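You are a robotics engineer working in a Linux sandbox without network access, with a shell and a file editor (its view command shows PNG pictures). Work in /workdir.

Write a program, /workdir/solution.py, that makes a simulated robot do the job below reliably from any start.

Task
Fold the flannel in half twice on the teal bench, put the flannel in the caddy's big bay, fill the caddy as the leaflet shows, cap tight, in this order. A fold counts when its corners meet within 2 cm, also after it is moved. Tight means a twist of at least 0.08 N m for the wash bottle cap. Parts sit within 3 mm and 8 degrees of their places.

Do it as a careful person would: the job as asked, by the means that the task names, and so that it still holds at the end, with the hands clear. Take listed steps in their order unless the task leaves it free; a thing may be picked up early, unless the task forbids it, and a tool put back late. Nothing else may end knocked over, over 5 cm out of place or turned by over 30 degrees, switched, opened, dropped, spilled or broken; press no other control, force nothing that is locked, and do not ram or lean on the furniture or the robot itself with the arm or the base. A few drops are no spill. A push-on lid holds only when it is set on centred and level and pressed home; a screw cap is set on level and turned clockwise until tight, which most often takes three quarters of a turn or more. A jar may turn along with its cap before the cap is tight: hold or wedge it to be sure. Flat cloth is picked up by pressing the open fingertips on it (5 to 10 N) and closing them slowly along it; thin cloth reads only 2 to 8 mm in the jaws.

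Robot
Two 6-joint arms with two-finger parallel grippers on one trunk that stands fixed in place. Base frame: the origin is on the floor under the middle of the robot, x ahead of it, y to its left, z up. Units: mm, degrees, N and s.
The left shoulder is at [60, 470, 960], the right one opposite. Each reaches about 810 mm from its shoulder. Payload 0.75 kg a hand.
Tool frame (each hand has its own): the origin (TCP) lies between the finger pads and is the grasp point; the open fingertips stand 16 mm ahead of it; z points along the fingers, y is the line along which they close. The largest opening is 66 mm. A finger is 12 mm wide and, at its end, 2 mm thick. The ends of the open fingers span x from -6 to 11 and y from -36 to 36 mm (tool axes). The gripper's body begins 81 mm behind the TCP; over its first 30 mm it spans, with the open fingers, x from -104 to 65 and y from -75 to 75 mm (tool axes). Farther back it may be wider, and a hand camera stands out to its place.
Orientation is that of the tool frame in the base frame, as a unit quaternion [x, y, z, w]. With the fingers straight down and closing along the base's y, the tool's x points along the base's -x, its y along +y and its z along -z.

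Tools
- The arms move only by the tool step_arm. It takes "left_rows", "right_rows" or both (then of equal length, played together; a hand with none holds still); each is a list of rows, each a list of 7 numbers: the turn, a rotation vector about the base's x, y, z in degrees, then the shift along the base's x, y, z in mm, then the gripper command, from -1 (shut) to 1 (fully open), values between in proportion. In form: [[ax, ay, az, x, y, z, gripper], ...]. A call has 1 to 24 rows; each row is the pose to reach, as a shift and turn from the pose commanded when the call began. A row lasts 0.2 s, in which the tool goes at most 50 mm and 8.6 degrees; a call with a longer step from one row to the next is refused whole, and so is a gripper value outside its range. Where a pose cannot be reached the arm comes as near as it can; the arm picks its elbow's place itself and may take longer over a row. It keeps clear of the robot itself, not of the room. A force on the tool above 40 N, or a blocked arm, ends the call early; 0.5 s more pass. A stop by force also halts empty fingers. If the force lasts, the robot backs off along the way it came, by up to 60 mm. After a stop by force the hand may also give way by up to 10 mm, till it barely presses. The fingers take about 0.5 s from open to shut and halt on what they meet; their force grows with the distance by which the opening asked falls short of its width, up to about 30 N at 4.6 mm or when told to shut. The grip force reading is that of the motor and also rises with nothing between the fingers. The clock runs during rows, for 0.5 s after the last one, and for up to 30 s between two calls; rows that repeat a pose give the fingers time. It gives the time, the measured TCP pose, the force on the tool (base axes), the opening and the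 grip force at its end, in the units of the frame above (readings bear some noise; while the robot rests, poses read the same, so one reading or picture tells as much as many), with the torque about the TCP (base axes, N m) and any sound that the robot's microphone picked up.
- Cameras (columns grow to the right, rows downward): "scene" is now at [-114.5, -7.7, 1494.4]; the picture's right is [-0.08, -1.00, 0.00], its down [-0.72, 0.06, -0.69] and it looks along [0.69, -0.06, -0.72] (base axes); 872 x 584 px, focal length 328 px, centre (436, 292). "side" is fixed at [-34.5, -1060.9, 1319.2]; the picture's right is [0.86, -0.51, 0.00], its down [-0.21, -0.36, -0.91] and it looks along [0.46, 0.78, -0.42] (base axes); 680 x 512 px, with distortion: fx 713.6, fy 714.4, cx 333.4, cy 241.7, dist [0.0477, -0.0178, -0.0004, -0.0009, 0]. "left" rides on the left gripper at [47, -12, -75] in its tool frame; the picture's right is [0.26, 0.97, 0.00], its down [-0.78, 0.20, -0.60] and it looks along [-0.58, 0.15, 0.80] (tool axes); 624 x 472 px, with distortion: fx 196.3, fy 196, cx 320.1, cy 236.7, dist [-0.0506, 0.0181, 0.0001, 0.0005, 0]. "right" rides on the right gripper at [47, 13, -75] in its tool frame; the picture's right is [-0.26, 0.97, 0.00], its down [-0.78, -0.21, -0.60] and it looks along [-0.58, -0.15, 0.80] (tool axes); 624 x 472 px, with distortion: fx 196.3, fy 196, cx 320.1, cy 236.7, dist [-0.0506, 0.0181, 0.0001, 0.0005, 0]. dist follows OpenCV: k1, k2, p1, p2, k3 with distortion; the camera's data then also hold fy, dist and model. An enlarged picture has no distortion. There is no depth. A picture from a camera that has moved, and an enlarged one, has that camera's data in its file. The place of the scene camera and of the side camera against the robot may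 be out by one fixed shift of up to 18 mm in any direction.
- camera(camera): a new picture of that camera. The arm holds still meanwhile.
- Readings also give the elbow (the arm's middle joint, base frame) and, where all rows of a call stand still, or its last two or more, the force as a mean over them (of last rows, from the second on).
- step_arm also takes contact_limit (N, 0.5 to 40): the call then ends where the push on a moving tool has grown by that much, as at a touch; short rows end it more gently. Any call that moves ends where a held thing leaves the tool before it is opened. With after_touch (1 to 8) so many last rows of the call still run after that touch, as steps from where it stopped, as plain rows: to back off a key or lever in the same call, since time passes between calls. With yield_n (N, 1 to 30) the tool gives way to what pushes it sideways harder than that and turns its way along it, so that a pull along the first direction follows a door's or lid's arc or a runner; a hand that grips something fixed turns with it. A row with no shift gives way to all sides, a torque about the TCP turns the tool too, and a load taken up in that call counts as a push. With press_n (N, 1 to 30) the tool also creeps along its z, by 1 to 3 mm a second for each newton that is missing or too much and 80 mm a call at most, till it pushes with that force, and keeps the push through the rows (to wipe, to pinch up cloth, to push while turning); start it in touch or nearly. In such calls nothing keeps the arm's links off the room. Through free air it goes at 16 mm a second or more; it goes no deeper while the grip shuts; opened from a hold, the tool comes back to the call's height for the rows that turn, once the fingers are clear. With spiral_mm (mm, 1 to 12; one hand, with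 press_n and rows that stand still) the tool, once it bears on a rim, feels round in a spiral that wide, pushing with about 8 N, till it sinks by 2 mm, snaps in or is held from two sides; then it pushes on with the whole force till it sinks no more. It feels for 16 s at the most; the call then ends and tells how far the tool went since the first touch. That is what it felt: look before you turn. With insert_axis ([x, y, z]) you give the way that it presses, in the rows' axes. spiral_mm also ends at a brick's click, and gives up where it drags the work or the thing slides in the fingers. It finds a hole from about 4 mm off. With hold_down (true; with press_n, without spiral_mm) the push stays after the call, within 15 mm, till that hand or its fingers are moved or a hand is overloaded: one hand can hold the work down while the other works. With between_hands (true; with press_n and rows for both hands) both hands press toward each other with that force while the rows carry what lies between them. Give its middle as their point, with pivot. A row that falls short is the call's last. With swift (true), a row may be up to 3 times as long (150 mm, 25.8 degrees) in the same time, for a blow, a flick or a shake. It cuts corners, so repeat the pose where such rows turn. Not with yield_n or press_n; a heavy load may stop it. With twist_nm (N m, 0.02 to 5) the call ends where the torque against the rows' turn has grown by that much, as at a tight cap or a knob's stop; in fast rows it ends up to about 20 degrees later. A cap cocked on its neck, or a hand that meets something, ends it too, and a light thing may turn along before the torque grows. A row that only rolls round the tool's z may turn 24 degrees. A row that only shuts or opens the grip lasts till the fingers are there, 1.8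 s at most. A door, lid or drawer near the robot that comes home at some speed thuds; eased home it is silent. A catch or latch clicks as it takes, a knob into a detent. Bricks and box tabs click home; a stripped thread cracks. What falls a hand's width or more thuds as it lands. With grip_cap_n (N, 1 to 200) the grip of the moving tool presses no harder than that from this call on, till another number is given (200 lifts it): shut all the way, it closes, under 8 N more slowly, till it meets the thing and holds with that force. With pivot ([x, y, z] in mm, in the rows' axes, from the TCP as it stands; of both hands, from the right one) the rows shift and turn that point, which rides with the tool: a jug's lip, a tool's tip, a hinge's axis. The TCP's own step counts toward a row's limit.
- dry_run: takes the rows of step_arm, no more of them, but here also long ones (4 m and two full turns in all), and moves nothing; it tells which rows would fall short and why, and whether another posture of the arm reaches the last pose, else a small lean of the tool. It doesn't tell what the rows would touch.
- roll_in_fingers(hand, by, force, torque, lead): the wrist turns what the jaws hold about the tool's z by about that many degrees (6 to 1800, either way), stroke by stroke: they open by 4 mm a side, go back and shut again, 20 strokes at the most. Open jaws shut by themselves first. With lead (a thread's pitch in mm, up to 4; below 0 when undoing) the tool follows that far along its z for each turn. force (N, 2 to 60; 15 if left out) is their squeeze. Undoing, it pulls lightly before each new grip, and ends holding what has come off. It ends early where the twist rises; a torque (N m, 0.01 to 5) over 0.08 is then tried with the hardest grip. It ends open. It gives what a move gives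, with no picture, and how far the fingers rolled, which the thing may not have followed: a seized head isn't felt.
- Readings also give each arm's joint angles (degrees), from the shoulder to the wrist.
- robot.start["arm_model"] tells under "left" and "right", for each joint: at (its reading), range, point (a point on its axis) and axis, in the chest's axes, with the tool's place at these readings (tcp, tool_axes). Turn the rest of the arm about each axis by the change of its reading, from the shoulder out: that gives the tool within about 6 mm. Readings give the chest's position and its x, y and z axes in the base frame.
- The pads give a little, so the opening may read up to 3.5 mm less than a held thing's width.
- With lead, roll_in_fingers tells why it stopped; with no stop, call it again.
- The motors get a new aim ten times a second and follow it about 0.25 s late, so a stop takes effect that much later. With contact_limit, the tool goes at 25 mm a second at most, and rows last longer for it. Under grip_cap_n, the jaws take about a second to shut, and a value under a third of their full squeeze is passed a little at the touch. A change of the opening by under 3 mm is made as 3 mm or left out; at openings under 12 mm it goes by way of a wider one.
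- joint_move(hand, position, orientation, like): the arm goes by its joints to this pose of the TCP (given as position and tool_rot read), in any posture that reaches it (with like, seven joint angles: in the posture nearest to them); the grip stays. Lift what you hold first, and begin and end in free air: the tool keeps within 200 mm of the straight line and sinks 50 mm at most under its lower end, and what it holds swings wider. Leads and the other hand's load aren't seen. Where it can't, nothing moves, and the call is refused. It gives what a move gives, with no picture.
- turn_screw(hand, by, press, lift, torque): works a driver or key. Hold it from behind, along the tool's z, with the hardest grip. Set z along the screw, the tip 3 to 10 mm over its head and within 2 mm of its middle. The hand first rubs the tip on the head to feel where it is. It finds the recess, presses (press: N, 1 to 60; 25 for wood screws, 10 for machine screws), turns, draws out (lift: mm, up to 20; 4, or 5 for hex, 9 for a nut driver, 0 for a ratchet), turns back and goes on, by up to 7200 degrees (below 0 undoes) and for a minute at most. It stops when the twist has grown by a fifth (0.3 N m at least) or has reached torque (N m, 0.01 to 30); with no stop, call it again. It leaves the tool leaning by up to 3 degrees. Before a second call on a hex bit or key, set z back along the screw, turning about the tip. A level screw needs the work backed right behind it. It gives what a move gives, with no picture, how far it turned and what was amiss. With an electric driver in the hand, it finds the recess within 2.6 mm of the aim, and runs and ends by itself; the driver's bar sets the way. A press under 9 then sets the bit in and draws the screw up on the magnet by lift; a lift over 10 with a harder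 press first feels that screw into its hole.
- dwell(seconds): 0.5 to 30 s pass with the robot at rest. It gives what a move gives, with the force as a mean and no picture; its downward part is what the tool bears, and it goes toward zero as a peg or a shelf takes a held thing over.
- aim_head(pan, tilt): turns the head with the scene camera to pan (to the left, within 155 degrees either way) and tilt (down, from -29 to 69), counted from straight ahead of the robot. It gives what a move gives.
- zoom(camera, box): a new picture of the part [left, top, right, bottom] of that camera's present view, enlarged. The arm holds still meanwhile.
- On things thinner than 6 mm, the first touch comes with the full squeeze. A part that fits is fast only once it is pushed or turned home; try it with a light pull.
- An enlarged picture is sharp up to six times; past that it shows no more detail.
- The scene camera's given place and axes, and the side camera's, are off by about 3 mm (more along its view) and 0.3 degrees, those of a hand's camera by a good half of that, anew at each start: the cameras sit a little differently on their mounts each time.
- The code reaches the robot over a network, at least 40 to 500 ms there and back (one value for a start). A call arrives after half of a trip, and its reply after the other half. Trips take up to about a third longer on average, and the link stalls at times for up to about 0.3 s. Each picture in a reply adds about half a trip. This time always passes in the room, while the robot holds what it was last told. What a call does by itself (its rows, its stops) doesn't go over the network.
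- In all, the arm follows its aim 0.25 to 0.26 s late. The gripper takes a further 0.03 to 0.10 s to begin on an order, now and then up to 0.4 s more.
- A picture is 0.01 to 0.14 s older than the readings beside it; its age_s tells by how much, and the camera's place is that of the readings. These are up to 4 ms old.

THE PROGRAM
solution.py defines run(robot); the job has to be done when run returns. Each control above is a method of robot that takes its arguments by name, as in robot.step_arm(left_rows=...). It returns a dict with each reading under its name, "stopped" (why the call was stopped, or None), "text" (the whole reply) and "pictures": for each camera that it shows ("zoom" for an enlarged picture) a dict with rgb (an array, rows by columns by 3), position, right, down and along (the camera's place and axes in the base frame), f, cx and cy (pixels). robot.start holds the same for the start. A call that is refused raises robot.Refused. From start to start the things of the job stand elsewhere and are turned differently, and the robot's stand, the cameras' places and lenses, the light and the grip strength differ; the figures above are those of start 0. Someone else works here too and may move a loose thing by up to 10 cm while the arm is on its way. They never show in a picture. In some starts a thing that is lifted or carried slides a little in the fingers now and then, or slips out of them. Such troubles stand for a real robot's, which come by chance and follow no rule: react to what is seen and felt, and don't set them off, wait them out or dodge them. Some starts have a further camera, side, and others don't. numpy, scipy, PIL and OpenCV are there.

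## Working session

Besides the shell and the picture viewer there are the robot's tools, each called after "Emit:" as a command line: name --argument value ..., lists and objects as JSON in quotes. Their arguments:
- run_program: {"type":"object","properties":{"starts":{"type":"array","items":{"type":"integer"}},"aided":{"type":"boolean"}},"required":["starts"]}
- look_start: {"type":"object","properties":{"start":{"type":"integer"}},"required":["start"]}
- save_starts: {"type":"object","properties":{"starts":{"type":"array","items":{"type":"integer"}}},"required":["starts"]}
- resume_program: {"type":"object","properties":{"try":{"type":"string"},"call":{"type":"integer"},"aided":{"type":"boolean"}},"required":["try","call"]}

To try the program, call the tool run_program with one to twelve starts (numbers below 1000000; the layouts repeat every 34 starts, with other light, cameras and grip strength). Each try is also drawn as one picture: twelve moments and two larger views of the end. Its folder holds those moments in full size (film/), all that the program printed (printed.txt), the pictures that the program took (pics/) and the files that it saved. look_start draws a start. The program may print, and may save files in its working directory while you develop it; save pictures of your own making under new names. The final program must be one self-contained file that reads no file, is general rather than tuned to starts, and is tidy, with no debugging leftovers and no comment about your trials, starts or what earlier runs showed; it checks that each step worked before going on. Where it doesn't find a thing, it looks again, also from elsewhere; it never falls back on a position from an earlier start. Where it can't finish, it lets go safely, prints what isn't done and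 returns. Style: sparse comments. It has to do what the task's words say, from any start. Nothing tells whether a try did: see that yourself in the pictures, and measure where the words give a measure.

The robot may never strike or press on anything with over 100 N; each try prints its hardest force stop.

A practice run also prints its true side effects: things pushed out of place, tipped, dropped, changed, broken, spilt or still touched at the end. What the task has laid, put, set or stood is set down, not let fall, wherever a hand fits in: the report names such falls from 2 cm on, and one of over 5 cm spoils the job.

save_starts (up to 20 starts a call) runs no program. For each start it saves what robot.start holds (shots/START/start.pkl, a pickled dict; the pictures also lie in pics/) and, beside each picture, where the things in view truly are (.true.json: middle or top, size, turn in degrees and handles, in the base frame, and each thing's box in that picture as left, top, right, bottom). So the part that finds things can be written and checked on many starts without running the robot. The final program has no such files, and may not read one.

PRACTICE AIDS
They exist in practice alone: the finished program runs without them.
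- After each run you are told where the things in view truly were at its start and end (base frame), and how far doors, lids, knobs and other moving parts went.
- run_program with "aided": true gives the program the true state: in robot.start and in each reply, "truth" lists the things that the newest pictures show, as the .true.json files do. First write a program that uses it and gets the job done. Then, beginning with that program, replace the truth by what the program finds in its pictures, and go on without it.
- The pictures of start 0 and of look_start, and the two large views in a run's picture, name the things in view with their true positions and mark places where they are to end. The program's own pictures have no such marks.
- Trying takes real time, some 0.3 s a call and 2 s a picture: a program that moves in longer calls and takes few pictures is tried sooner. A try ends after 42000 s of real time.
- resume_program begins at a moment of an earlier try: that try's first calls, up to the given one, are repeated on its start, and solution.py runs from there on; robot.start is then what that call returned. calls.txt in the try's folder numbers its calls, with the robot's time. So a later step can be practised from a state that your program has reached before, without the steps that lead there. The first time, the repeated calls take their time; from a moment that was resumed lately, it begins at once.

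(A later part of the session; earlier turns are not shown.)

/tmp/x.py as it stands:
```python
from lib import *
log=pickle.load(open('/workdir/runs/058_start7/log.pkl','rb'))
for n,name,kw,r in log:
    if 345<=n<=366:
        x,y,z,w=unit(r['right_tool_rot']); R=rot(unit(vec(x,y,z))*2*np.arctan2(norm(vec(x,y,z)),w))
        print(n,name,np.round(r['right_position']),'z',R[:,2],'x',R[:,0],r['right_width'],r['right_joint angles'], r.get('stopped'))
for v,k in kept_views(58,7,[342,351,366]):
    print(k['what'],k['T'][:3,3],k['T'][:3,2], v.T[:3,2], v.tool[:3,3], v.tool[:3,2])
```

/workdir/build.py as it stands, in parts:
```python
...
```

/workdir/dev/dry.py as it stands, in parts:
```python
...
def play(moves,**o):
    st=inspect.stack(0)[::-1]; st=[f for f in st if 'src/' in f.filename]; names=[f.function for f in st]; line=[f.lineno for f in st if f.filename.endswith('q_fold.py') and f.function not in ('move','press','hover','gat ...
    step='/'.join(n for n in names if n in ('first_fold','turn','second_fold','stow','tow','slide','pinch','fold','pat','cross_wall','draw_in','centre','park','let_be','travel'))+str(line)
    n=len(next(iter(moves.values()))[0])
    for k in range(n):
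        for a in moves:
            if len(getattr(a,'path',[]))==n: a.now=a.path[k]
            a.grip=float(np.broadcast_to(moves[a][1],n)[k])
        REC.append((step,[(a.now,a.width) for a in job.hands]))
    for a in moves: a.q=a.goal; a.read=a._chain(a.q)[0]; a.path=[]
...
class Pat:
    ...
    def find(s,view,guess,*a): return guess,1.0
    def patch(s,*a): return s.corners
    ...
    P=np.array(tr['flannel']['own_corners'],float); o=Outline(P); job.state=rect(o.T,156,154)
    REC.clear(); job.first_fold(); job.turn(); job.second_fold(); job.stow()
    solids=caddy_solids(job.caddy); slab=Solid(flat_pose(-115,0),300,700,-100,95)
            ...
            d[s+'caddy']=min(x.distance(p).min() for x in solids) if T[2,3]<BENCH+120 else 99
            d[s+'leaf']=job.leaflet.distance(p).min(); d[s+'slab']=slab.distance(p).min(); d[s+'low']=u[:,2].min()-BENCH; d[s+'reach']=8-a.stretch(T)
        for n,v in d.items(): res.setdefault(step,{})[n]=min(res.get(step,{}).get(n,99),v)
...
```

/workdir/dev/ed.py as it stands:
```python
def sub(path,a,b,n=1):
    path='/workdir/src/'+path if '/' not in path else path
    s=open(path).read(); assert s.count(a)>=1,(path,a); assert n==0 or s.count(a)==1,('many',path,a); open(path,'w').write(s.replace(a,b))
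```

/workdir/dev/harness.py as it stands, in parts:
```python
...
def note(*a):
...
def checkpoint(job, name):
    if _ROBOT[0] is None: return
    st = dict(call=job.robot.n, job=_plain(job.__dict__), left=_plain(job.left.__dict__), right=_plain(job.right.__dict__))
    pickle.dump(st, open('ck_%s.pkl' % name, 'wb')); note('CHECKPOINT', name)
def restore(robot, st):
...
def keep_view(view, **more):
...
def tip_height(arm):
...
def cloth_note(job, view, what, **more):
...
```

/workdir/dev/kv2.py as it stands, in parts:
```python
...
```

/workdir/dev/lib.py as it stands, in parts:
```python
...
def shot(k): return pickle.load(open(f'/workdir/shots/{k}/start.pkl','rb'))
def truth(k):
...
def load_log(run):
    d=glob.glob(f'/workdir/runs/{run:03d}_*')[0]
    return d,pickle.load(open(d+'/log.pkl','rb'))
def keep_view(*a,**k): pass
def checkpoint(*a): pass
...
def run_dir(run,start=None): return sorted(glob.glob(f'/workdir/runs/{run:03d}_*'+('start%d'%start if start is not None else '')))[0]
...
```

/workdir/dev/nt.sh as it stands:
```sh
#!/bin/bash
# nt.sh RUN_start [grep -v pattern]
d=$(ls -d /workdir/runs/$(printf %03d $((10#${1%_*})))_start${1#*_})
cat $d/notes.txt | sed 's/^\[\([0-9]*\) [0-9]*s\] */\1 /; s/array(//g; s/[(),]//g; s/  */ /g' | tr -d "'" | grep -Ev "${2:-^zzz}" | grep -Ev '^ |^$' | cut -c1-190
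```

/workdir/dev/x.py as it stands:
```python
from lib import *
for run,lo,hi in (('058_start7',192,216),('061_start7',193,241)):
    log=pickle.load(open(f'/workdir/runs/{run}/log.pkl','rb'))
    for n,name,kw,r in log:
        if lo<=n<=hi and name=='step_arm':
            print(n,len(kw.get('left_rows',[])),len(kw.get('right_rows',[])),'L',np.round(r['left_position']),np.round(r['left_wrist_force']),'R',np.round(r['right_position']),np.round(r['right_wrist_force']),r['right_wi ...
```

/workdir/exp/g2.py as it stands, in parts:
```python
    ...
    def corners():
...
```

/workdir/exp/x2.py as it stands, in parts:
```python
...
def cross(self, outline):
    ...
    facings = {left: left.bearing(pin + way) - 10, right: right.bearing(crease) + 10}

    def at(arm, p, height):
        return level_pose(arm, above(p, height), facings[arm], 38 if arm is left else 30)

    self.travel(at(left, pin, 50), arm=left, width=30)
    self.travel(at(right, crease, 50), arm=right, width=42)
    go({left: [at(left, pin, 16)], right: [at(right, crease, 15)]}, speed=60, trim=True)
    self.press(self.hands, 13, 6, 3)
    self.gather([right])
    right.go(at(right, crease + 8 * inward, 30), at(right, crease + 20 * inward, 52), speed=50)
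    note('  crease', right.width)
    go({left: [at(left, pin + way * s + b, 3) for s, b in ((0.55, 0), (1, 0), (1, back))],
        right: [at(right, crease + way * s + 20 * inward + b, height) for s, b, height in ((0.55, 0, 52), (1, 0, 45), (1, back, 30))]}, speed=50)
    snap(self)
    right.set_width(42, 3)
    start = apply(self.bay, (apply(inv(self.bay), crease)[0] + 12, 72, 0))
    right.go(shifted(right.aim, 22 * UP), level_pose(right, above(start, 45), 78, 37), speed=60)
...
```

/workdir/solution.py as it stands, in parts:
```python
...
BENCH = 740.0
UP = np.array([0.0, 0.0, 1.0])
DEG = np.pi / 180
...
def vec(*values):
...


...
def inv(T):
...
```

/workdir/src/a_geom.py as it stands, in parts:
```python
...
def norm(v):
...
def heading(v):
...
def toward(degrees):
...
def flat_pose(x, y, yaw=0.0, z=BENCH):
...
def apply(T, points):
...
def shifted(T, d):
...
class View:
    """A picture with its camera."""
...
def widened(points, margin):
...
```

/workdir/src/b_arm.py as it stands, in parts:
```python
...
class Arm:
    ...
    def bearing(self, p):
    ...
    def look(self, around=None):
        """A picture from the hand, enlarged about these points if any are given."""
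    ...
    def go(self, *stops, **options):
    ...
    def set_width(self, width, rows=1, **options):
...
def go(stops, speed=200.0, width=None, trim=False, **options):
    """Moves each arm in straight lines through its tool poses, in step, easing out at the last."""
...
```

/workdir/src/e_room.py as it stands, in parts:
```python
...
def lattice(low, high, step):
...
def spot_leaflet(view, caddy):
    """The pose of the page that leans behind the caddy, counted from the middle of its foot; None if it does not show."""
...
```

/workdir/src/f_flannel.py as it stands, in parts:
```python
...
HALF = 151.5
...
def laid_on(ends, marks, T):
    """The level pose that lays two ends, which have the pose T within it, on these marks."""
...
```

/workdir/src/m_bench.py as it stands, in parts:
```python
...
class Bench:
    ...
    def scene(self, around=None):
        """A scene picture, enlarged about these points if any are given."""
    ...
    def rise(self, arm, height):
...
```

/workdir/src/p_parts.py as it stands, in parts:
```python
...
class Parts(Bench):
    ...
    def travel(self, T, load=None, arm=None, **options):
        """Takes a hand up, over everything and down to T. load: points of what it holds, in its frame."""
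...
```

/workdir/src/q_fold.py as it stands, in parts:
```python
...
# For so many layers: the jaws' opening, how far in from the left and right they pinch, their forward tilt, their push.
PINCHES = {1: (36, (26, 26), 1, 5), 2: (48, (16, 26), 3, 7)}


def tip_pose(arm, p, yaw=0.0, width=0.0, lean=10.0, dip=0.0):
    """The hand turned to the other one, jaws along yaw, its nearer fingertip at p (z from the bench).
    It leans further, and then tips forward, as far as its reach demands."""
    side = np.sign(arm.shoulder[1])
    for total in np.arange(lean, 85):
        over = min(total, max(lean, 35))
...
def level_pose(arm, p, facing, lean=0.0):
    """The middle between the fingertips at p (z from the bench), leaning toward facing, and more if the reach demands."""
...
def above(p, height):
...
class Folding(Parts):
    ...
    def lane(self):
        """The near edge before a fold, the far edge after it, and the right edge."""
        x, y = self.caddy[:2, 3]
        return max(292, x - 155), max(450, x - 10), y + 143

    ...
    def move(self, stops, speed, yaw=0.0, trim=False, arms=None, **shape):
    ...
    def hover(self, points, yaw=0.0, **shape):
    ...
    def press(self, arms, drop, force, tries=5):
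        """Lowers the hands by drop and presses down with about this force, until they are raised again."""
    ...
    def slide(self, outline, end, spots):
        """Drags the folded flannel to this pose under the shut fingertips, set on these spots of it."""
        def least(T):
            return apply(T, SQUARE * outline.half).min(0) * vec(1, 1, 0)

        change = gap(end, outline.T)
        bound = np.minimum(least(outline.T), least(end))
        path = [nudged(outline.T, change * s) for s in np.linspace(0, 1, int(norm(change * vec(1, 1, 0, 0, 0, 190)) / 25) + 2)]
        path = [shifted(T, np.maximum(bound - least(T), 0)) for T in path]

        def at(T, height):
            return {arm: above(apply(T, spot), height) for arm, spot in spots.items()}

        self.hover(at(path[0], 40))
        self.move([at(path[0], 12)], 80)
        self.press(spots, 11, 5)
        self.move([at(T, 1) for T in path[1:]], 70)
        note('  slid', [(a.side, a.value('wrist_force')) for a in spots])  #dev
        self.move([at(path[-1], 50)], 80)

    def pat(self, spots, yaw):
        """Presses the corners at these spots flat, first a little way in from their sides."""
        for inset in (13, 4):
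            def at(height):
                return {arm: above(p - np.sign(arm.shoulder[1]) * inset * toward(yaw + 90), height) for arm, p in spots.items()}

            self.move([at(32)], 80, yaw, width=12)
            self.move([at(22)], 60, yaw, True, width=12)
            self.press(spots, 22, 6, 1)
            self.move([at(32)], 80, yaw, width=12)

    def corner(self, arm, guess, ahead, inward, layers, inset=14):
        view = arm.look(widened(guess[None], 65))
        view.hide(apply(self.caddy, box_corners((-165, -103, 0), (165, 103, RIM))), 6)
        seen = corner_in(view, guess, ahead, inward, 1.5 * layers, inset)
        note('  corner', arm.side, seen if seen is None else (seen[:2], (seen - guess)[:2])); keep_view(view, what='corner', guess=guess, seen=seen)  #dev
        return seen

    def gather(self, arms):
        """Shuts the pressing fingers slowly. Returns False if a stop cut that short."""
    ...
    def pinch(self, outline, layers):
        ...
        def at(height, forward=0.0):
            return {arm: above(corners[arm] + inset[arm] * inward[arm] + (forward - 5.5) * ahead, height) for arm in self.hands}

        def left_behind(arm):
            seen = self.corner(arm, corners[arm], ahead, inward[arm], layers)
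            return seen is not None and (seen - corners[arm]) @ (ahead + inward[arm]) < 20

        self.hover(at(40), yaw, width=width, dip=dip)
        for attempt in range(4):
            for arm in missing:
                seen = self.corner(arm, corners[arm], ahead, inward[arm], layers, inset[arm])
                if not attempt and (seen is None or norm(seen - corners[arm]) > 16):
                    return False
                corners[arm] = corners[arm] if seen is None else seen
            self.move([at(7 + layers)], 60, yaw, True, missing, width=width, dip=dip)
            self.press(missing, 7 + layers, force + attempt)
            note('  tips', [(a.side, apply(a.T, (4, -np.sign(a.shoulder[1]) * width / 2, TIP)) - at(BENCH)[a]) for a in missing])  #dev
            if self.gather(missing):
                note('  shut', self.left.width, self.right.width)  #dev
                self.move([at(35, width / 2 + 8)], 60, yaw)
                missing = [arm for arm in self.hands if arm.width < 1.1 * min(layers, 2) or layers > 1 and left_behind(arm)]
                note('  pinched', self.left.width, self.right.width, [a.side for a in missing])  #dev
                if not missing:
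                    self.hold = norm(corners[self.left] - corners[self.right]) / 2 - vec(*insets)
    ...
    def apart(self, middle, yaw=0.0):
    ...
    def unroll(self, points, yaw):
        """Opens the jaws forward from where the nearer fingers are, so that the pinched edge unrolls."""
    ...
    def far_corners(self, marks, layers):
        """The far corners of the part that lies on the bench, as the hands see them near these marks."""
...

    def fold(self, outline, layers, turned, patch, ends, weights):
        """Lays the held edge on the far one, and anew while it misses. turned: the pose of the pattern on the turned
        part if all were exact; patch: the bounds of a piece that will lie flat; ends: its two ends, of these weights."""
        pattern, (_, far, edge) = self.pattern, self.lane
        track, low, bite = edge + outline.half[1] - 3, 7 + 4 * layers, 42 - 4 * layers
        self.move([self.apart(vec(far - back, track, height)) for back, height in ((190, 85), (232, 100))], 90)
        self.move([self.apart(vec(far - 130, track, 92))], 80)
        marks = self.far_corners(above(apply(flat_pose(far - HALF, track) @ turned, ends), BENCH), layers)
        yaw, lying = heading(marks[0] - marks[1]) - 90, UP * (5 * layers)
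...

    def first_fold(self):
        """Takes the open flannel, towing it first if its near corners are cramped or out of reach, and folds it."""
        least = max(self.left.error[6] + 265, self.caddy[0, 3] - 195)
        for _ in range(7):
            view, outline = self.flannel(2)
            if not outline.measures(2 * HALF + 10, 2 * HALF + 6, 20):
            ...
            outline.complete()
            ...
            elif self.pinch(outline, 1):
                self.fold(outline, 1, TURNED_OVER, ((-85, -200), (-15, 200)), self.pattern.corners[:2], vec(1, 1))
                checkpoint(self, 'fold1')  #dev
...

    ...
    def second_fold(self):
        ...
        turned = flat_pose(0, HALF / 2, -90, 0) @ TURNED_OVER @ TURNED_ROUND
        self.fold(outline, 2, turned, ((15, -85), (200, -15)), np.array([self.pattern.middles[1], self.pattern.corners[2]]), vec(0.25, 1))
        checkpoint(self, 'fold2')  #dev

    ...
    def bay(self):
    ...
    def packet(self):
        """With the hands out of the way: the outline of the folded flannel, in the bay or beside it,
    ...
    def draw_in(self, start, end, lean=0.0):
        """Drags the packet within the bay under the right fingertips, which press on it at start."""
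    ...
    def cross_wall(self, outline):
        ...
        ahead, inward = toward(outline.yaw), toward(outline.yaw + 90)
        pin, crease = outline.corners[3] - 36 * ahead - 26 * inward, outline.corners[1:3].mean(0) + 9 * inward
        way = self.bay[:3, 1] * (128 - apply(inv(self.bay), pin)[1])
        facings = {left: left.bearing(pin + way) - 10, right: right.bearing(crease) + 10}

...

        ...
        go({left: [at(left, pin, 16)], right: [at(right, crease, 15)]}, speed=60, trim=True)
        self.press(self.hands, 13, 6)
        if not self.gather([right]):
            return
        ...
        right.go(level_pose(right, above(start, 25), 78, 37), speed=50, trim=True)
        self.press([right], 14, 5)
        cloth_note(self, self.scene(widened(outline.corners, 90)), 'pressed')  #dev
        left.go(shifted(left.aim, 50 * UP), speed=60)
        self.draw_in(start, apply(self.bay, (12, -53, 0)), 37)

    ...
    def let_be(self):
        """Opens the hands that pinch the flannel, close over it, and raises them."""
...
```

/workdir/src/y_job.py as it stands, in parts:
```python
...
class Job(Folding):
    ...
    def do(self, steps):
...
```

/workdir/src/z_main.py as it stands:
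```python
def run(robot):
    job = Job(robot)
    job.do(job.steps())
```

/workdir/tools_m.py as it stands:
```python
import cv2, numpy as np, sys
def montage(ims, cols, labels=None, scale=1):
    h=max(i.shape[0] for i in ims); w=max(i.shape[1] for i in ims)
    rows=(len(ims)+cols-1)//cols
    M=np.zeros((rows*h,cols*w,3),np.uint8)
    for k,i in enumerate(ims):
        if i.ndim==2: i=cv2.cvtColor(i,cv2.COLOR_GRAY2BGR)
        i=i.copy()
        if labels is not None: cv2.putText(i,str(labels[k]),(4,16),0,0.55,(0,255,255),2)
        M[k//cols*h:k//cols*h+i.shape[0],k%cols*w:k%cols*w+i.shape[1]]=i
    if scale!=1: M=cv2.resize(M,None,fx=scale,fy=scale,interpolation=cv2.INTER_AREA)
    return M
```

```bash
cd /workdir/dev && python corners.py 64_7; ./nt.sh 64_7 'settle|sight|TRUE|follow' | tail -14; python kv2.py 3 520 64_7:look,pressed,packet
```

```text
== 64_7
192 packet    A[ 7 6 2]        D[ 7 16 10]      C[ 7 7 12]       zB 1 max 20 (2d 17)
203 look      A[ 7 7 2]        D[ 4 17 5]       C[ 6 8 8]        zB 1 max 19 (2d 18)
207 look      A[ 8 7 2]        D[ 4 17 5]       C[ 6 8 7]        zB 1 max 19 (2d 18)
209 look      A[ 7 7 2]        D[ 4 18 5]       C[ 6 8 7]        zB 1 max 19 (2d 18)
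211 pressed   A[ 8 6 2]        D[ 5 17 5]       C[ 7 6 6]        zB 1 max 19 (2d 18)
213 look      A[ 7 6 1]        D[ 6 18 7]       C[ 8 3 6]        zB 1 max 20 (2d 19)
220 packet    A[ 7 0 4]        D[ 2 4 18]       C[  6 -11  8]    zB 11 max 19 (2d 16)
192 packet 0.50002575 [[-73.0 298.0] [-92.0 157.0] [60.0 137.0] [65.0 286.0]] [159.89 151.73] -5.51 70.66
196 press [left 2.1 push 6.0 f 3.2 [-3.4 3.4] right 1.3 push 6.0 f 3.8 [-5.2 -8.9]]
197 press [left 2.0 push 8.8 f 5.7 [-3.9 2.6] right 0.9 push 8.2 f 1.7 [-2. -1.1]]
198 press [right 0.4 push 12.5 f 6.3 [-1.9 -4.3]]
200 crease 2.70
201 taut [-14.69 28.96 0. ]
204 press [right 10.0 push 5.0 f 3.2 [-4.3 -5.1]]
205 press [right 9.9 push 6.8 f 3.0 [-5. -5.5]]
206 press [right 9.9 push 8.8 f 4.8 [-1.4 -1.9]]
210 tips [-18.52 29.43 12.07] [ 5.9 6. -3.4] [-5. 4.6 7.2]
220 packet 0.50377226 [[-85.0 68.0] [-63.0 -70.0] [100.0 -40.0] [57.0 100.0]] [174.7 156.89] 12.29 64.24
220 END wall 156.86 cpu 2.95
7
```

View /workdir/tmp/a.png

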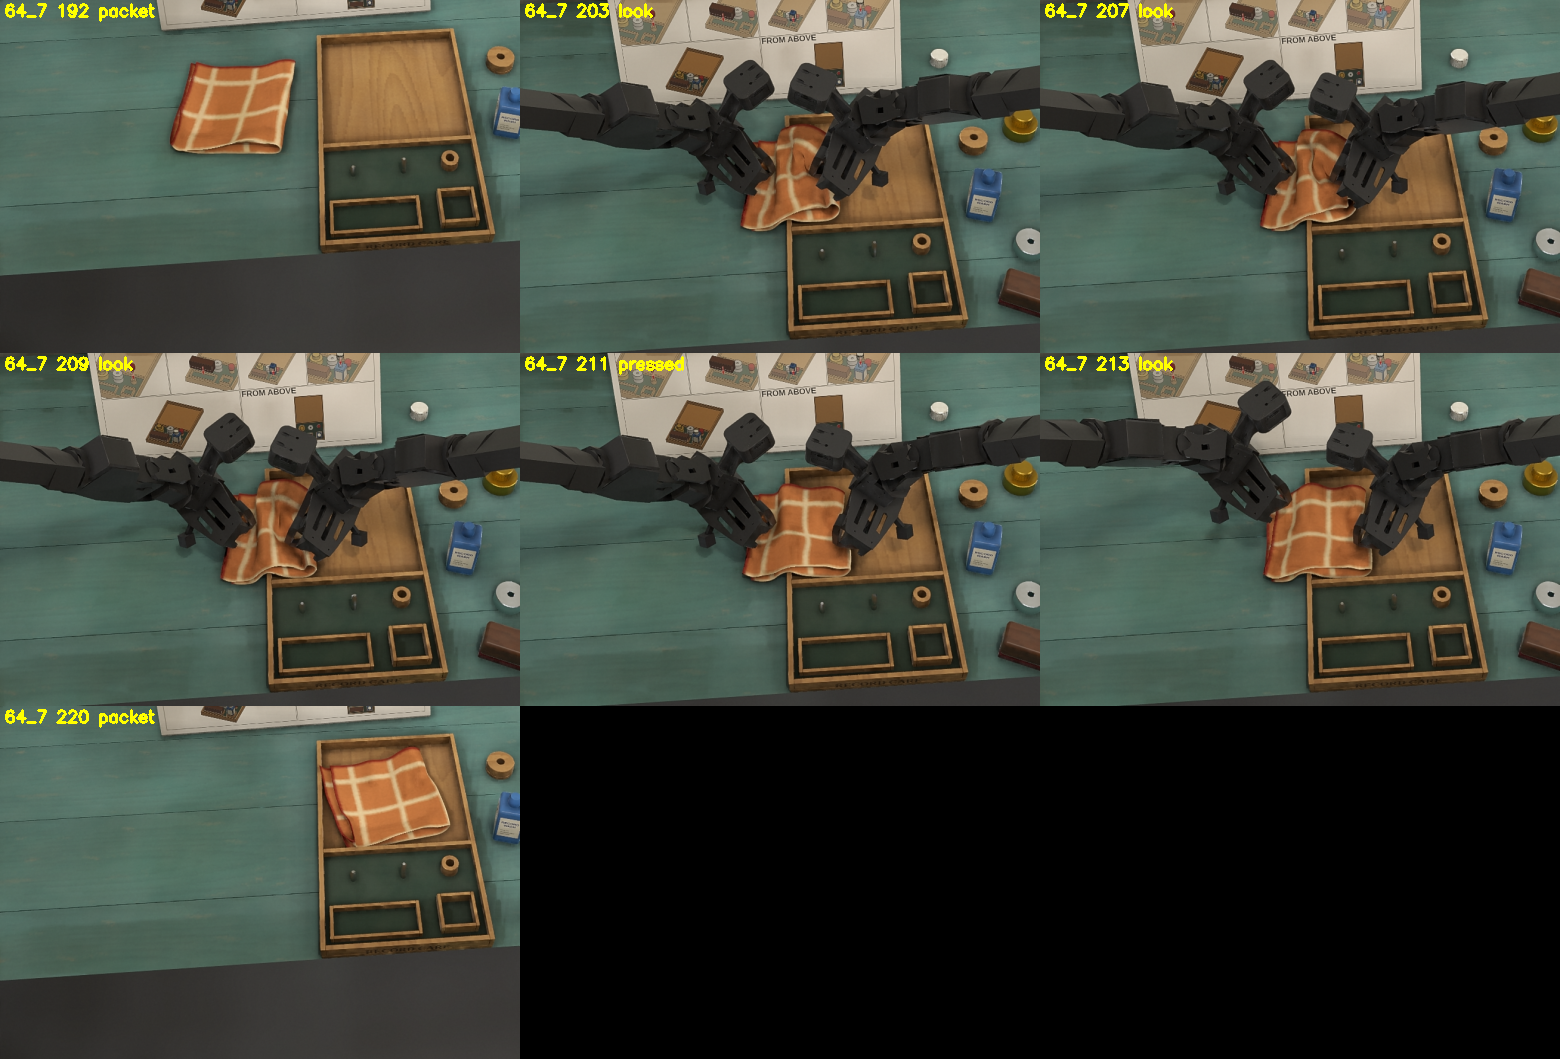

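```bash
cd /workdir
cat > exp/x4.py <<'E'
V = dict(inset=9, low=3)

def snap(job, what='look'):
    cloth_note(job, job.scene(widened(apply(job.bay, [(0, 130, 0)]), 130)), what)

def cross(self, outline):
    left, right = self.hands
    ahead, inward = toward(outline.yaw), toward(outline.yaw + 90)
    pin, crease = outline.corners[3] - 38 * ahead - 26 * inward, outline.corners[1:3].mean(0) + V['inset'] * inward
    way = self.bay[:3, 1] * (131 - apply(inv(self.bay), pin)[1])
    facings = {left: left.bearing(pin + way) - 10, right: right.bearing(crease) + 18}

    def at(arm, p, height):
        return level_pose(arm, above(p, height), facings[arm], 38 if arm is left else 30)

    self.travel(at(left, pin, 50), arm=left, width=30)
    self.travel(at(right, crease - 24 * inward, 50), arm=right, width=42)
    go({left: [at(left, pin, 16)], right: [at(right, crease - 24 * inward, 14)]}, speed=60, trim=True)
    self.press([left], 13, 6, 3)
    right.go(at(right, crease - 22 * inward, V['low']), speed=40, trim=True)
    keep_view(right.look(widened(crease[None], 60)), what='hand')
    note('tip', tip_height(right))
    right.go(at(right, crease, V['low']), speed=40)
    note('tip', tip_height(right))
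    keep_view(right.look(widened(crease[None], 60)), what='hand')
    self.press([right], V['low'], 6, 3)
    keep_view(right.look(widened(crease[None], 60)), what='hand')
    self.gather([right])
    right.go(at(right, crease + 4 * inward, 30), at(right, crease + 14 * inward, 52), speed=50)
    note('  crease', right.width); snap(self)
    if right.width < 1.2:
        return self.let_be()
    go({left: [at(left, pin + way * s, 3) for s in (0.55, 1)],
        right: [at(right, crease + way * s + slack * inward, height) for s, slack, height in ((0.55, 14, 52), (1, 8, 30))]}, speed=50)
    right.set_width(42, 3)
    start = apply(self.bay, (apply(inv(self.bay), crease)[0] + 12, 66, 0))
    right.go(shifted(right.aim, 22 * UP), speed=60)
    snap(self)
    go({left: [at(left, pin + way + 8 * inward, 3)], right: [level_pose(right, above(start, 45), 78, 37)]}, speed=50)
    right.go(level_pose(right, above(start, 25), 78, 37), speed=50, trim=True)
    self.press([right], 14, 5, 3)
    snap(self, 'pressed')
    left.go(shifted(left.aim, 50 * UP), speed=60)
    self.draw_in(start, apply(self.bay, (12, -57, 0)), 37)

def experiment(job):
    outline, _ = job.packet()
    cross(job, outline)
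    job.packet()
E
./build.py exp/x4.py runs/058_start7/ck_beside.pkl
```

```text
resume at call 191
2263 lines
```

Emit:
resume_program --try "058_start7" --call 191 --aided true

```text
start 7: the program ran to its end; ended at 355 s after 14 calls; force stops 0; side effects: polishing cloth is still touched; picture: runs/065_start7/film.png
truly, at the start (base frame, mm): flannel middle [402.0, 266.0, 741.0], its own corners [[246.0, 423.0, 741.0], [245.0, 121.0, 741.0], [549.0, 115.0, 741.0], [549.0, 417.0, 743.0]], 100% lying open; teal bench top [520.0, 80.0, 740.0], turned -90.0 degrees; caddy's big bay top [451.0, -70.0, 748.0], turned -90.0 degrees; velvet record brush middle [242.0, -269.0, 758.0], turned -115.0 degrees; record wash bottle middle [383.0, -223.0, 780.0], turned -107.0 degrees; record weight middle [517.0, -308.0, 758.0], turned -141.0 degrees; spindle adapter middle [575.0, -392.0, 749.0], turned -51.0 degrees; spindle adapter middle [320.0, -273.0, 749.0], turned -163.0 degrees; stylus brush middle [401.0, -404.0, 760.0], turned 43.0 degrees; wash bottle cap middle [670.0, -215.0, 749.0], turned -3.0 degrees; brush stand middle [495.0, -235.0, 749.0], turned 180.0 degrees; record care caddy middle [385.0, -70.0, 761.0], turned -90.0 degrees
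truly, at the end (base frame, mm): flannel middle [445.0, 149.0, 745.0], its own corners [[522.0, 209.0, 742.0], [522.0, 219.0, 745.0], [521.0, 212.0, 748.0], [514.0, 203.0, 741.0]], 27% lying open; teal bench top [520.0, 80.0, 740.0], turned -90.0 degrees; caddy's big bay top [451.0, -70.0, 748.0], turned -90.0 degrees; velvet record brush middle [242.0, -269.0, 758.0], turned -115.0 degrees; record wash bottle middle [383.0, -223.0, 780.0], turned -107.0 degrees; record weight middle [517.0, -308.0, 758.0], turned -141.0 degrees; spindle adapter middle [575.0, -392.0, 749.0], turned -51.0 degrees; spindle adapter middle [320.0, -273.0, 749.0], turned -163.0 degrees; stylus brush middle [401.0, -404.0, 760.0], turned 43.0 degrees; wash bottle cap middle [670.0, -215.0, 749.0], turned -3.0 degrees; record care caddy middle [385.0, -70.0, 761.0], turned -90.0 degrees; leaflet middle [698.0, 66.0, 873.0], turned -88.0 degrees; brush stand middle [495.0, -235.0, 749.0], turned 180.0 degrees
y
    raise Stopped(stop)
<run_path>.Stopped: stopped in row 5 (right hand): the held thing left the tool; the commanded pose is now the measured one
```

```bash
cd /workdir/dev && python corners.py 65_7; ./nt.sh 65_7 'settle|sight|TRUE|follow' | tail -14; python kv2.py 4 440 65_7:hand,look,pressed,packet
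```

```text
== 65_7
192 packet    A[ 7 6 2]        D[ 7 16 10]      C[ 7 7 12]       zB 1 max 20 (2d 17)
192 packet 0.5005136 [[-73.0 298.0] [-92.0 157.0] [60.0 137.0] [65.0 286.0]] [159.79 151.73] -5.51 70.66
196 press [left 2.2 push 6.0 f 5.0 [-3.7 2.4]]
198 tip 2.85
199 tip 2.36
201 press [right -2.5 push 6.0 f 1.7 [-5.6 -9.1]]
202 press [right -2.5 push 10.3 f 5.1 [ 2.2 -0.6]]
205 STOP stopped in row 5 right hand: the held thing left the tool; the commanded pose is now the measured one
205 Traceback most recent call last:
<run_path>.Stopped: stopped in row 5 right hand: the held thing left the tool; the commanded pose is now the measured one
205 END wall 58.38 cpu 1.64
4
```

View /workdir/tmp/a.png

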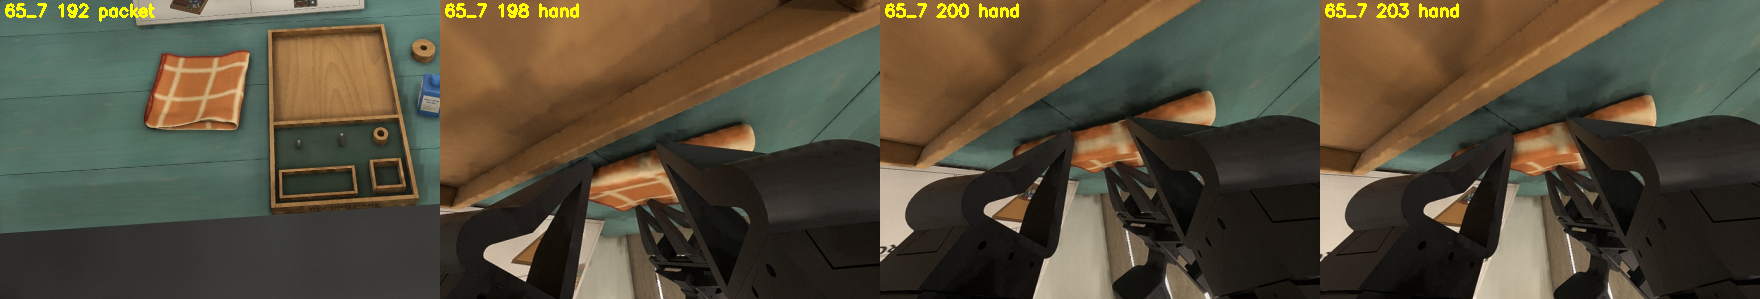

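```bash
cd /workdir/dev && cat > pinpath.py <<'E'
from lib import *
for spec in sys.argv[1:]:
    rs,rng=spec.split(':'); r,s=rs.split('_'); lo,hi=map(int,rng.split('-')); d=run_dir(int(r),int(s)); last=None; out=[]
    for n,name,kw,rep in pickle.load(open(d+'/log.pkl','rb')):
        if not lo<=n<=hi or 'left_position' not in rep: continue
        p=np.array(rep['left_position'])
        if last is not None and 'left_rows' in kw: out.append('%d cmd%s got%s'%(n,np.round(kw['left_rows'][-1][3:6]).astype(int),np.round(p-last).astype(int)))
        last=p
    print(spec,' | '.join(out).replace('  ',' '))
E
python pinpath.py 58_7:200-207 58_5:229-236 61_7:200-216 54_6:133-141 54_22:167-176 53_14:138-148 58_13:190-196 62_7:204-208
```

```text
58_7:200-207 202 cmd[ -6 -141  0] got[  3 -133  3] | 205 cmd[ 6 18 12] got[-6 8 0]
58_5:229-236 231 cmd[ -4 -132  -4] got[  2 -121  0] | 234 cmd[12 15 25] got[-5 10 1]
61_7:200-216 204 cmd[ -5 -141  3] got[  0 -133  2] | 213 cmd[ 6 18 11] got[-2 10 0]
54_6:133-141 135 cmd[ -4 -131  3] got[  2 -124  4] | 138 cmd[ 7 19 15] got[-3 9 0]
54_22:167-176 174 cmd[ -1 -124  5] got[  4 -118  5]
53_14:138-148 139 cmd[-1 0 -2] got[1 0 0] | 143 cmd[ -6 -75  0] got[ -2 -70  0] | 145 cmd[ -1 -57  0] got[ 2 -54  1]
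58_13:190-196 192 cmd[ -4 -138  -1] got[ -2 -134  -2] | 195 cmd[ 6 18 12] got[-1 12 0]
62_7:204-208 206 cmd[  0 -110  12] got[ -5 -112  2]
```

```bash
cd /workdir
cd dev; for r in 54_6 54_5 54_22 58_13 58_5 58_7; do echo $r; ./nt.sh $r | grep -E '^[0-9]+ over|CHECKPOINT over|STOP|shut' | sed -E 's/\[\[[0-9. ]+\] \[[0-9. ]+\]\] //; s/stopped in row//; s/; the commanded.*//; s/CHECKPOINT//' | tr '\n' '|' | cut -c1-900; echo; done
```

```text
54_6
39 shut 2.60 0.00|47 shut 2.60 2.60|56 over 0.82 [[-15.2 2.8] [-1.2 -5.1]] -8.21 1.14|61 over 0.83 [[-5.0 -1.9] [1.1 -8.2]] -1.99 -0.39|61  over1|91 shut 8.40 3.50|102 over 0.75 [[-6.7 -6.5] [4.5 -4.8]] 5.79 -1.48|107 over 0.76 [[-16.4 -2.2] [1.5 -1.5]] 0.70 -0.19|107  over2|

54_5
49 shut 4.00 1.90|58 over 0.84 [[529.8 267.2] [513.2 -31.0]] [[-13.9 0.7] [-2.3 -2.5]] -8.08 0.93|63 over 0.83 [[528.6 266.7] [505.4 -31.1]] [[-12.0 1.2] [-3.5 -3.2]] -7.75 0.62|68 over 0.83 [[523.7 269.9] [505.3 -28.3]] [[-7.1 -2.6] [-3.4 -6.7]] -5.20 -0.53|73 over 0.83 [[522.9 268.3] [501.3 -29.7]] [[-8.4 -0.3] [0.6 -4.6]] -3.85 0.39|73  over1|106 shut 4.70 3.40|117 over 0.77 [[504.8 139.0] [507.5 -13.0]] [[4.5 -19.1] [3.9 -7.1]] 7.48 -2.63|122 over 0.79 [[516.9 132.0] [512.1 -19.9]] [[-11.1 -10.7] [-0.7 -0.2]] -1.13 -0.12|122  over2|

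54_22
50 shut 3.20 0.00|59 shut 2.90 0.70|68 shut 2.90 3.20|77 over 0.80 [[-14.0 2.5] [-0.1 1.6]] -7.03 1.70|82 over 0.81 [[-1.7 -4.3] [-6.4 -8.5]] -3.98 -1.69|87 over 0.81 [[2.5 -1.1] [1.2 -5.3]] 1.89 -0.73|92 over 0.82 [[-3.0 -0.6] [1.0 -4.1]] -0.98 -0.08|92  over1|125 shut 4.30 7.60|136 over 0.66 [[-17.8 -3.4] [-4.4 -2.2]] -4.24 -0.65|141 over 0.67 [[-9.7 -3.3] [1.8 -2.1]] 1.86 -0.52|141  over2|

58_13
48 shut 2.70 2.70|57 over 0.81 [[-16.7 4.2] [-1.5 0.9]] -9.10 1.96|62 over 0.82 [[-7.3 -1.7] [-3.8 -5.2]] -5.60 -0.31|67 over 0.83 [[-4.3 -2.2] [-1.3 -5.0]] -2.85 -0.39|72 over 0.84 [[-3.6 -2.0] [0.3 -4.1]] -1.72 -0.21|72  over1|110 shut 4.30 7.00|121 over 0.72 [[-4.6 -9.0] [4.9 -1.1]] 4.78 -0.32|126 over 0.73 [[-9.4 -5.5] [3.9 -0.4]] 3.04 0.06|126  over2|

58_5
49 shut 3.10 3.10|58 over 0.81 [[527.6 269.0] [514.1 -29.5]] [[-13.1 3.2] [0.4 -0.6]] -6.38 1.53|63 over 0.81 [[524.9 270.8] [508.4 -27.5]] [[-10.4 -1.4] [-3.0 -1.9]] -6.69 0.38|68 over 0.84 [[522.4 270.6] [504.1 -27.5]] [[-7.9 -0.6] [-2.3 -2.5]] -5.06 0.24|73 over 0.82 [[525.6 270.0] [500.6 -27.7]] [[-7.6 -2.7] [-1.5 -2.4]] -4.56 0.08|73  over1|114 STOP  2 left hand: the held thing left the tool|121 STOP  1 left hand: the held thing left the tool|128 STOP  2 left hand: the held thing left the tool|136 shut 10.20 3.10|147 over 0.79 [[530.0 121.9] [522.0 -29.9]] [[-13.1 -17.2] [-3.7 -5.4]] -1.54 -2.09|152 over 0.80 [[531.5 112.1] [514.3 -38.9]] [[-14.6 -7.4] [8.2 1.5]] 5.74 0.91|157 over 0.80 [[533.9 118.4] [523.8 -33.3]] [[-20.5 -13.7] [-2.7 -4.1]] -1.88 -1.40|162 over 0.81 [[533.2 112.7] [517.9 -38.5]] [[-19.0 -8.0] [3.9 0.4]] 2.00 0.47|162  over2|467 STOP  20 right hand: the torque gre

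58_7
52 shut 2.20 4.20|61 over 0.81 [[-17.4 5.8] [-1.3 -1.5]] -9.30 1.99|66 over 0.82 [[-6.9 -1.6] [-2.9 -7.2]] -4.97 -0.46|71 over 0.81 [[-6.8 -0.2] [-0.7 -5.8]] -3.82 0.02|76 over 0.81 [[-5.0 -0.5] [0.3 -6.1]] -2.45 -0.13|76  over1|116 shut 4.40 6.50|127 over 0.73 [[-0.8 -9.7] [1.6 -6.9]] 4.48 -2.46|132 over 0.76 [[-11.7 -1.5] [1.7 0.9]] 0.27 0.57|132  over2|319 STOP  7 right hand: the held thing left the tool|319 STOPPED bottle  7 right hand: the held thing left the tool|
```

```bash
cd /workdir/dev && python - <<'E'
from ed import sub
F='q_fold.py'
sub(F,'''PINCHES = {1: (36, (26, 26), 1, 5), 2: (48, (16, 26), 3, 7)}
''','''PINCHES = {1: (36, (26, 26), 1, 5), 2: (48, (16, 26), 3, 7)}
# For the left and right end of the edge that is laid: how far it will unroll from the hand; its aim, ahead and to the
# left of the corner below (inner layers stand out, and the top one draws back on the way into the bay); what a miss weighs.
LAYS = {1: ((50, 43), [(-1, 5, 0), (3, 5, 0)], [(1, 1), (1, 0)]),
        2: ((31, 31), [(0, 8, 0), (5, 8, 0)], [(0.2, 0.2), (1, 1)])}
# Where a laid corner is patted: so far ahead of it, and so far in from its side.
PATS = {1: ((-10, 15), (-9, 5)), 2: ((-2, 4), (5, 2))}
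''')
sub(F,'''        """Drags the folded flannel to this pose under the shut fingertips, set on these spots of it."""
''','''        """Drags the folded flannel to this pose under the shut fingertips, set on these spots of it.
        Where the leaflet leaves too little room, the hands draw it back, or draw it up into a wave."""
''')
sub(F,'''        def at(T, height):
            return {arm: above(apply(T, spot), height) for arm, spot in spots.items()}

        self.hover(at(path[0], 40))''','''        def at(T, height):
            rim = apply(T, lattice(-outline.half, outline.half * (1, 1, 0), 10))
            local = apply(inv(self.leaflet), rim) * (1 / self.leaflet[0, 0], 1, 0)
            over = max(np.minimum(local[:, 0] + 8, 1.5 * (255 - local[:, 1])).max(), 0) * (T is not path[0])
            points = {arm: above(apply(T, spot), height) for arm, spot in spots.items()}
            return {arm: p - toward(0) * np.clip(p[0] - 304, 0, over) for arm, p in points.items()}

        self.hover(at(path[0], 40))''')
a=open('../src/'+F).read()
i,j=a.index('    def pat(self'),a.index('    def corner(self')
a=a[:i]+'''    def pat(self, corners, yaw, layers):
        """Presses these corners flat with the shut fingertips."""
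        for ahead, inset in PATS[layers]:
            def at(height):
                return {arm: above(p + ahead * toward(yaw) - np.sign(arm.shoulder[1]) * inset * toward(yaw + 90), height)
                        for arm, p in corners.items()}

            self.move([at(32)], 80, yaw, width=0)
            self.move([at(22)], 60, yaw, True, width=0)
            self.press(corners, 22, 6, 1)
            self.move([at(32)], 80, yaw, width=0)
            cloth_note(self, self.scene(widened(np.array(list(corners.values())), 50)), 'patted')  #dev

'''+a[j:]
i,j=a.index('    def fold(self'),a.index('    def first_fold(self')
a=a[:i]+'''    def fold(self, outline, layers, turned, patch, ends):
        """Lays the held edge on the far one, and anew while it misses. turned: the pose of the pattern on the turned
        part if all were exact; patch: the bounds of a piece that will lie flat; ends: the two ends of the held edge."""
        (_, far, edge), (bites, spare, weights) = self.lane, map(np.array, LAYS[layers])
        track, low = edge + outline.half[1] - 3, 7 + 4 * layers
        self.move([self.apart(vec(far - back, track, height)) for back, height in ((190, 85), (232, 100))], 90)
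        self.move([self.apart(vec(far - 130, track, 92))], 80)
        marks = self.far_corners(above(apply(flat_pose(far - HALF, track) @ turned, ends), BENCH), layers)
        yaw = heading(marks[0] - marks[1]) - 90
        ahead, points = toward(yaw), self.apart(above((marks + spare).mean(0), low), yaw)
        points = {arm: points[arm] - ahead * bite for arm, bite in zip(self.hands, bites)}

        def arc(*stops):
            return [{arm: above(p - ahead * back, height) for arm, p in points.items()} for back, height in stops]

        for left in (3, 2, 1, 0):
            self.move(arc((45, 80), (17, 52), (4, 28), (0, low)), 70, yaw)
            marks = self.far_corners(marks, layers)
            view = self.scene(widened(np.r_[marks, marks - (HALF, 0, 0)], 30))
            T, score = self.pattern.find(view, laid_on(ends, marks + UP * 5 * layers, turned) @ turned, *patch)
            at = apply(T, ends) if score > 0.45 else marks + spare
            hinge, misses = at.mean(0) - ahead * HALF, (marks + spare - at)[:, :2] * weights
            cloth_note(self, view, 'over', marks=marks, ends=at, lines=apply(T, self.pattern.patch(*patch)))  #dev
            ways = (np.stack([np.tile(ahead, (2, 1)), np.cross(UP, at - hinge)], -1)[:, :2] * weights[..., None]).reshape(4, 2)
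            slip, turn = np.linalg.lstsq(ways, misses.ravel(), rcond=None)[0]
            note('  over', score, (marks + spare - at)[:, :2].round(1).tolist(), slip, turn / DEG)  #dev
            if not left or np.abs(ways @ (slip, turn)).max() < 2.8:
                break
            self.move(arc((25, 50), (70, 88)), 80, yaw)
            points = {arm: p + ahead * slip * 1.15 + np.cross(UP, p - hinge) * turn * 0.8 for arm, p in points.items()}
        checkpoint(self, 'over%d' % layers)  #dev
        self.unroll(points, yaw)
        points = {arm: points[arm] + ahead * ((end - points[arm]) @ ahead - 8) for arm, end in zip(self.hands, marks + spare)}
        self.move([points], 50, yaw, width=44, dip=8)
        self.press(self.hands, low - 2 * layers, 4, 2)
        self.move(arc((0, 35)), 80, yaw, width=44, dip=8)
        cloth_note(self, self.scene(widened(marks, 30)), 'unrolled')  #dev
        corners = dict(zip(self.hands, at))
        if layers == 2:
            del corners[self.left]
            self.rise(self.left, 70)
            self.left.go(shifted(self.left.aim, vec(0, 60, 20)))
        self.pat(corners, yaw, layers)

'''+a[j:]
open('../src/'+F,'w').write(a)
sub(F,"self.pattern.corners[:2], vec(1, 1))","self.pattern.corners[:2])")
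sub(F,"self.pattern.corners[2]]), vec(0.25, 1))","self.pattern.corners[2]]))")
sub(F,"outline.corners[1:3].mean(0) + 9 * inward\n        way = self.bay[:3, 1] * (128","outline.corners[1:3].mean(0) + 12 * inward\n        way = self.bay[:3, 1] * (131")
sub(F,"self.press(self.hands, 13, 6)\n        if not self.gather([right])","self.press(self.hands, 13, 6, 3)\n        if not self.gather([right])")
sub(F,"self.press([right], 14, 5)\n","self.press([right], 14, 5, 3)\n")
sub(F,"(12, -53, 0)), 37)","(12, -58, 0)), 37)")
sub(F,"        for attempt in range(4):\n            for arm in missing:","        for attempt in range(6):\n            for arm in missing:")
sub(F,"force + attempt)","force + min(attempt, 3))")
E
sed -i 's/job.leaflet=Solid(.*/job.leaflet=spot_leaflet(View(f.start["pictures"]["scene"]),job.caddy)/; s/job.first_fold(); job.turn(); job.second_fold()/job.first_fold(); job.second_fold()/; s/job.leaflet.distance(p)/Solid(job.leaflet@pose((90,0,0)),90,214,0,310).distance(p)/' dry.py
python - <<'E'
from lib import *
for k in (13,7,12,16,22):
    tr={t['name']:t for t in truth(k)}; c=tr['record care caddy']['centre']; L=spot_leaflet(View(shot(k)['pictures']['scene']),flat_pose(*c[:2]))
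    print(k,c[:2],None if L is None else (L[:3,3].round(),apply(L,(0,210,0)).round(),L[0,0].round(2)))
E
timeout 550 python dry.py 13 7 5 22 16 3
```

```text
13 [385.0, -70.0] (array([592.,   3., 740.]), array([577., 213., 740.]), np.float64(0.89))
7 [385.0, -70.0] (array([612.,  55., 740.]), array([601., 264., 740.]), np.float64(0.89))
12 [435.0, -20.0] (array([667., 105., 740.]), array([642., 314., 740.]), np.float64(0.88))
16 [485.0, -170.0] (array([720., -38., 740.]), array([698., 171., 740.]), np.float64(0.89))
22 [435.0, -20.0] (array([691.,  97., 740.]), array([670., 306., 740.]), np.float64(0.89))
13 [385.0, -70.0]
     second_fold/fold/pat[149] {'Rcaddy': 8}
     stow/cross_wall[377] {'Rcaddy': 4}
     stow/cross_wall[379] {'Rcaddy': 4}
     stow/cross_wall/draw_in[327] {'Rcaddy': 3}
     stow/centre[337] {'Rcaddy': 3}
     stow/centre/draw_in[327] {'Rcaddy': 3}
7 [385.0, -70.0]
     second_fold/fold/pat[149] {'Rcaddy': 9}
     stow/cross_wall[377] {'Rcaddy': 4}
     stow/cross_wall[379] {'Rcaddy': 4}
     stow/cross_wall/draw_in[327] {'Rcaddy': 3}
     stow/centre[337] {'Rcaddy': 3}
     stow/centre/draw_in[327] {'Rcaddy': 3}
5 [535.0, -170.0]
     stow/cross_wall[370] {'Llow': 5}
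     stow/cross_wall[372] {'Llow': 5}
     stow/cross_wall[374] {'Llow': 5}
     stow/cross_wall[375] {'Llow': 6}
     stow/cross_wall[377] {'Rcaddy': 4}
     stow/cross_wall[379] {'Rcaddy': 4}
     stow/cross_wall/draw_in[327] {'Rcaddy': 3}
     stow/centre[337] {'Rcaddy': 3}
     stow/centre/draw_in[327] {'Rcaddy': 3}
22 [435.0, -20.0]
     first_fold/fold[253] {'Rcaddy': 5}
     first_fold/fold/pat[149] {'Rcaddy': 6}
     second_fold/turn/slide[136] {'Rcaddy': 6}
     second_fold/fold[235] {'Rcaddy': 6, 'Rlow': 10}
     second_fold/fold[212] {'Rcaddy': 9, 'Rlow': 13}
     second_fold/fold[252] {'Rcaddy': 8, 'Rlow': 8}
     second_fold/fold[253] {'Rcaddy': 5, 'Rlow': -3, 'Rreach': 5}
     second_fold/fold/pat[149] {'Rcaddy': 2}
     stow/slide[136] {'Rcaddy': 6}
     stow/cross_wall[363] {'Rcaddy': 3}
     stow/cross_wall[364] {'Rcaddy': 4}
     stow/cross_wall[377] {'Rcaddy': 4}
     stow/cross_wall[379] {'Rcaddy': 4}
     stow/cross_wall/draw_in[327] {'Rcaddy': 3}
     stow/centre[337] {'Rcaddy': 3}
     stow/centre/draw_in[327] {'Rcaddy': 3}
16 [485.0, -170.0]
     stow/cross_wall[377] {'Rcaddy': 4}
     stow/cross_wall[379] {'Rcaddy': 4}
     stow/cross_wall/draw_in[327] {'Rcaddy': 3}
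     stow/centre[337] {'Rcaddy': 3}
     stow/centre/draw_in[327] {'Rcaddy': 3}
3 [485.0, -70.0]
     second_fold/fold/pat[149] {'Rcaddy': 5}
     stow/cross_wall[363] {'Rcaddy': 5}
     stow/cross_wall[364] {'Rcaddy': 7}
     stow/cross_wall[377] {'Rcaddy': 4}
     stow/cross_wall[379] {'Rcaddy': 4}
     stow/cross_wall/draw_in[327] {'Rcaddy': 3}
     stow/centre[337] {'Rcaddy': 3}
     stow/centre/draw_in[327] {'Rcaddy': 3}
```

```bash
cd /workdir/dev && python - <<'E'
from ed import sub
F='q_fold.py'
sub(F,"        return max(292, x - 155), max(450, x - 10), y + 143","        return max(292, x - 155), min(max(450, x - 10), 410 - 1.1 * y), y + 143")
sub(F,"""        self.move([self.apart(vec(far - back, track, height)) for back, height in ((190, 85), (232, 100))], 90)
""","""        cramp = max(450 - far, 0)
        self.move([self.apart(vec(far - back + cramp, track, height + cramp)) for back, height in ((190, 85), (232, 100))], 90)
""")
sub(F,"""        facings = {left: left.bearing""","""        pin = pin - ahead * np.clip(1.4 * (norm((pin + way - left.shoulder)[:2]) - 718), 0, 40)
        facings = {left: left.bearing""")
E
timeout 550 python dry.py 5 22 3 8 27 0 | grep -Ev "\[3(3[0-9]|2[0-9]|7[89]|8[0-9])\] \{'Rcaddy': [34]\}"; cat > ../exp/f8.py <<'E'
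def experiment(job):
    steps = job.steps()
    job.do(steps[job.caddy is not None:4])
E
cd ..; ./build.py exp/f8.py
```

```text
5 [535.0, -170.0]
     stow/cross_wall[381] {'hh': 8, 'Rcaddy': 4}
22 [435.0, -20.0]
     first_fold/fold/pat[149] {'Rcaddy': 9}
     second_fold/turn/slide[136] {'Rcaddy': 5}
     second_fold/fold[254] {'Rcaddy': 7, 'Rlow': 12}
     second_fold/fold/pat[149] {'Rcaddy': 3}
     stow/cross_wall[365] {'Rcaddy': 3}
     stow/cross_wall[366] {'Rcaddy': 4}
3 [485.0, -70.0]
     second_fold/fold/pat[149] {'Rcaddy': 5}
     stow/cross_wall[365] {'Rcaddy': 5}
     stow/cross_wall[366] {'Rcaddy': 7}
8 [485.0, -170.0]
27 [485.0, -120.0]
     stow/cross_wall[365] {'Rcaddy': 7}
     stow/cross_wall[366] {'Rcaddy': 9}
0 [435.0, -70.0]
     second_fold/fold/pat[149] {'Rcaddy': 9}
     stow/cross_wall[365] {'Rcaddy': 7}
     stow/cross_wall[366] {'Rcaddy': 9}
2236 lines
```

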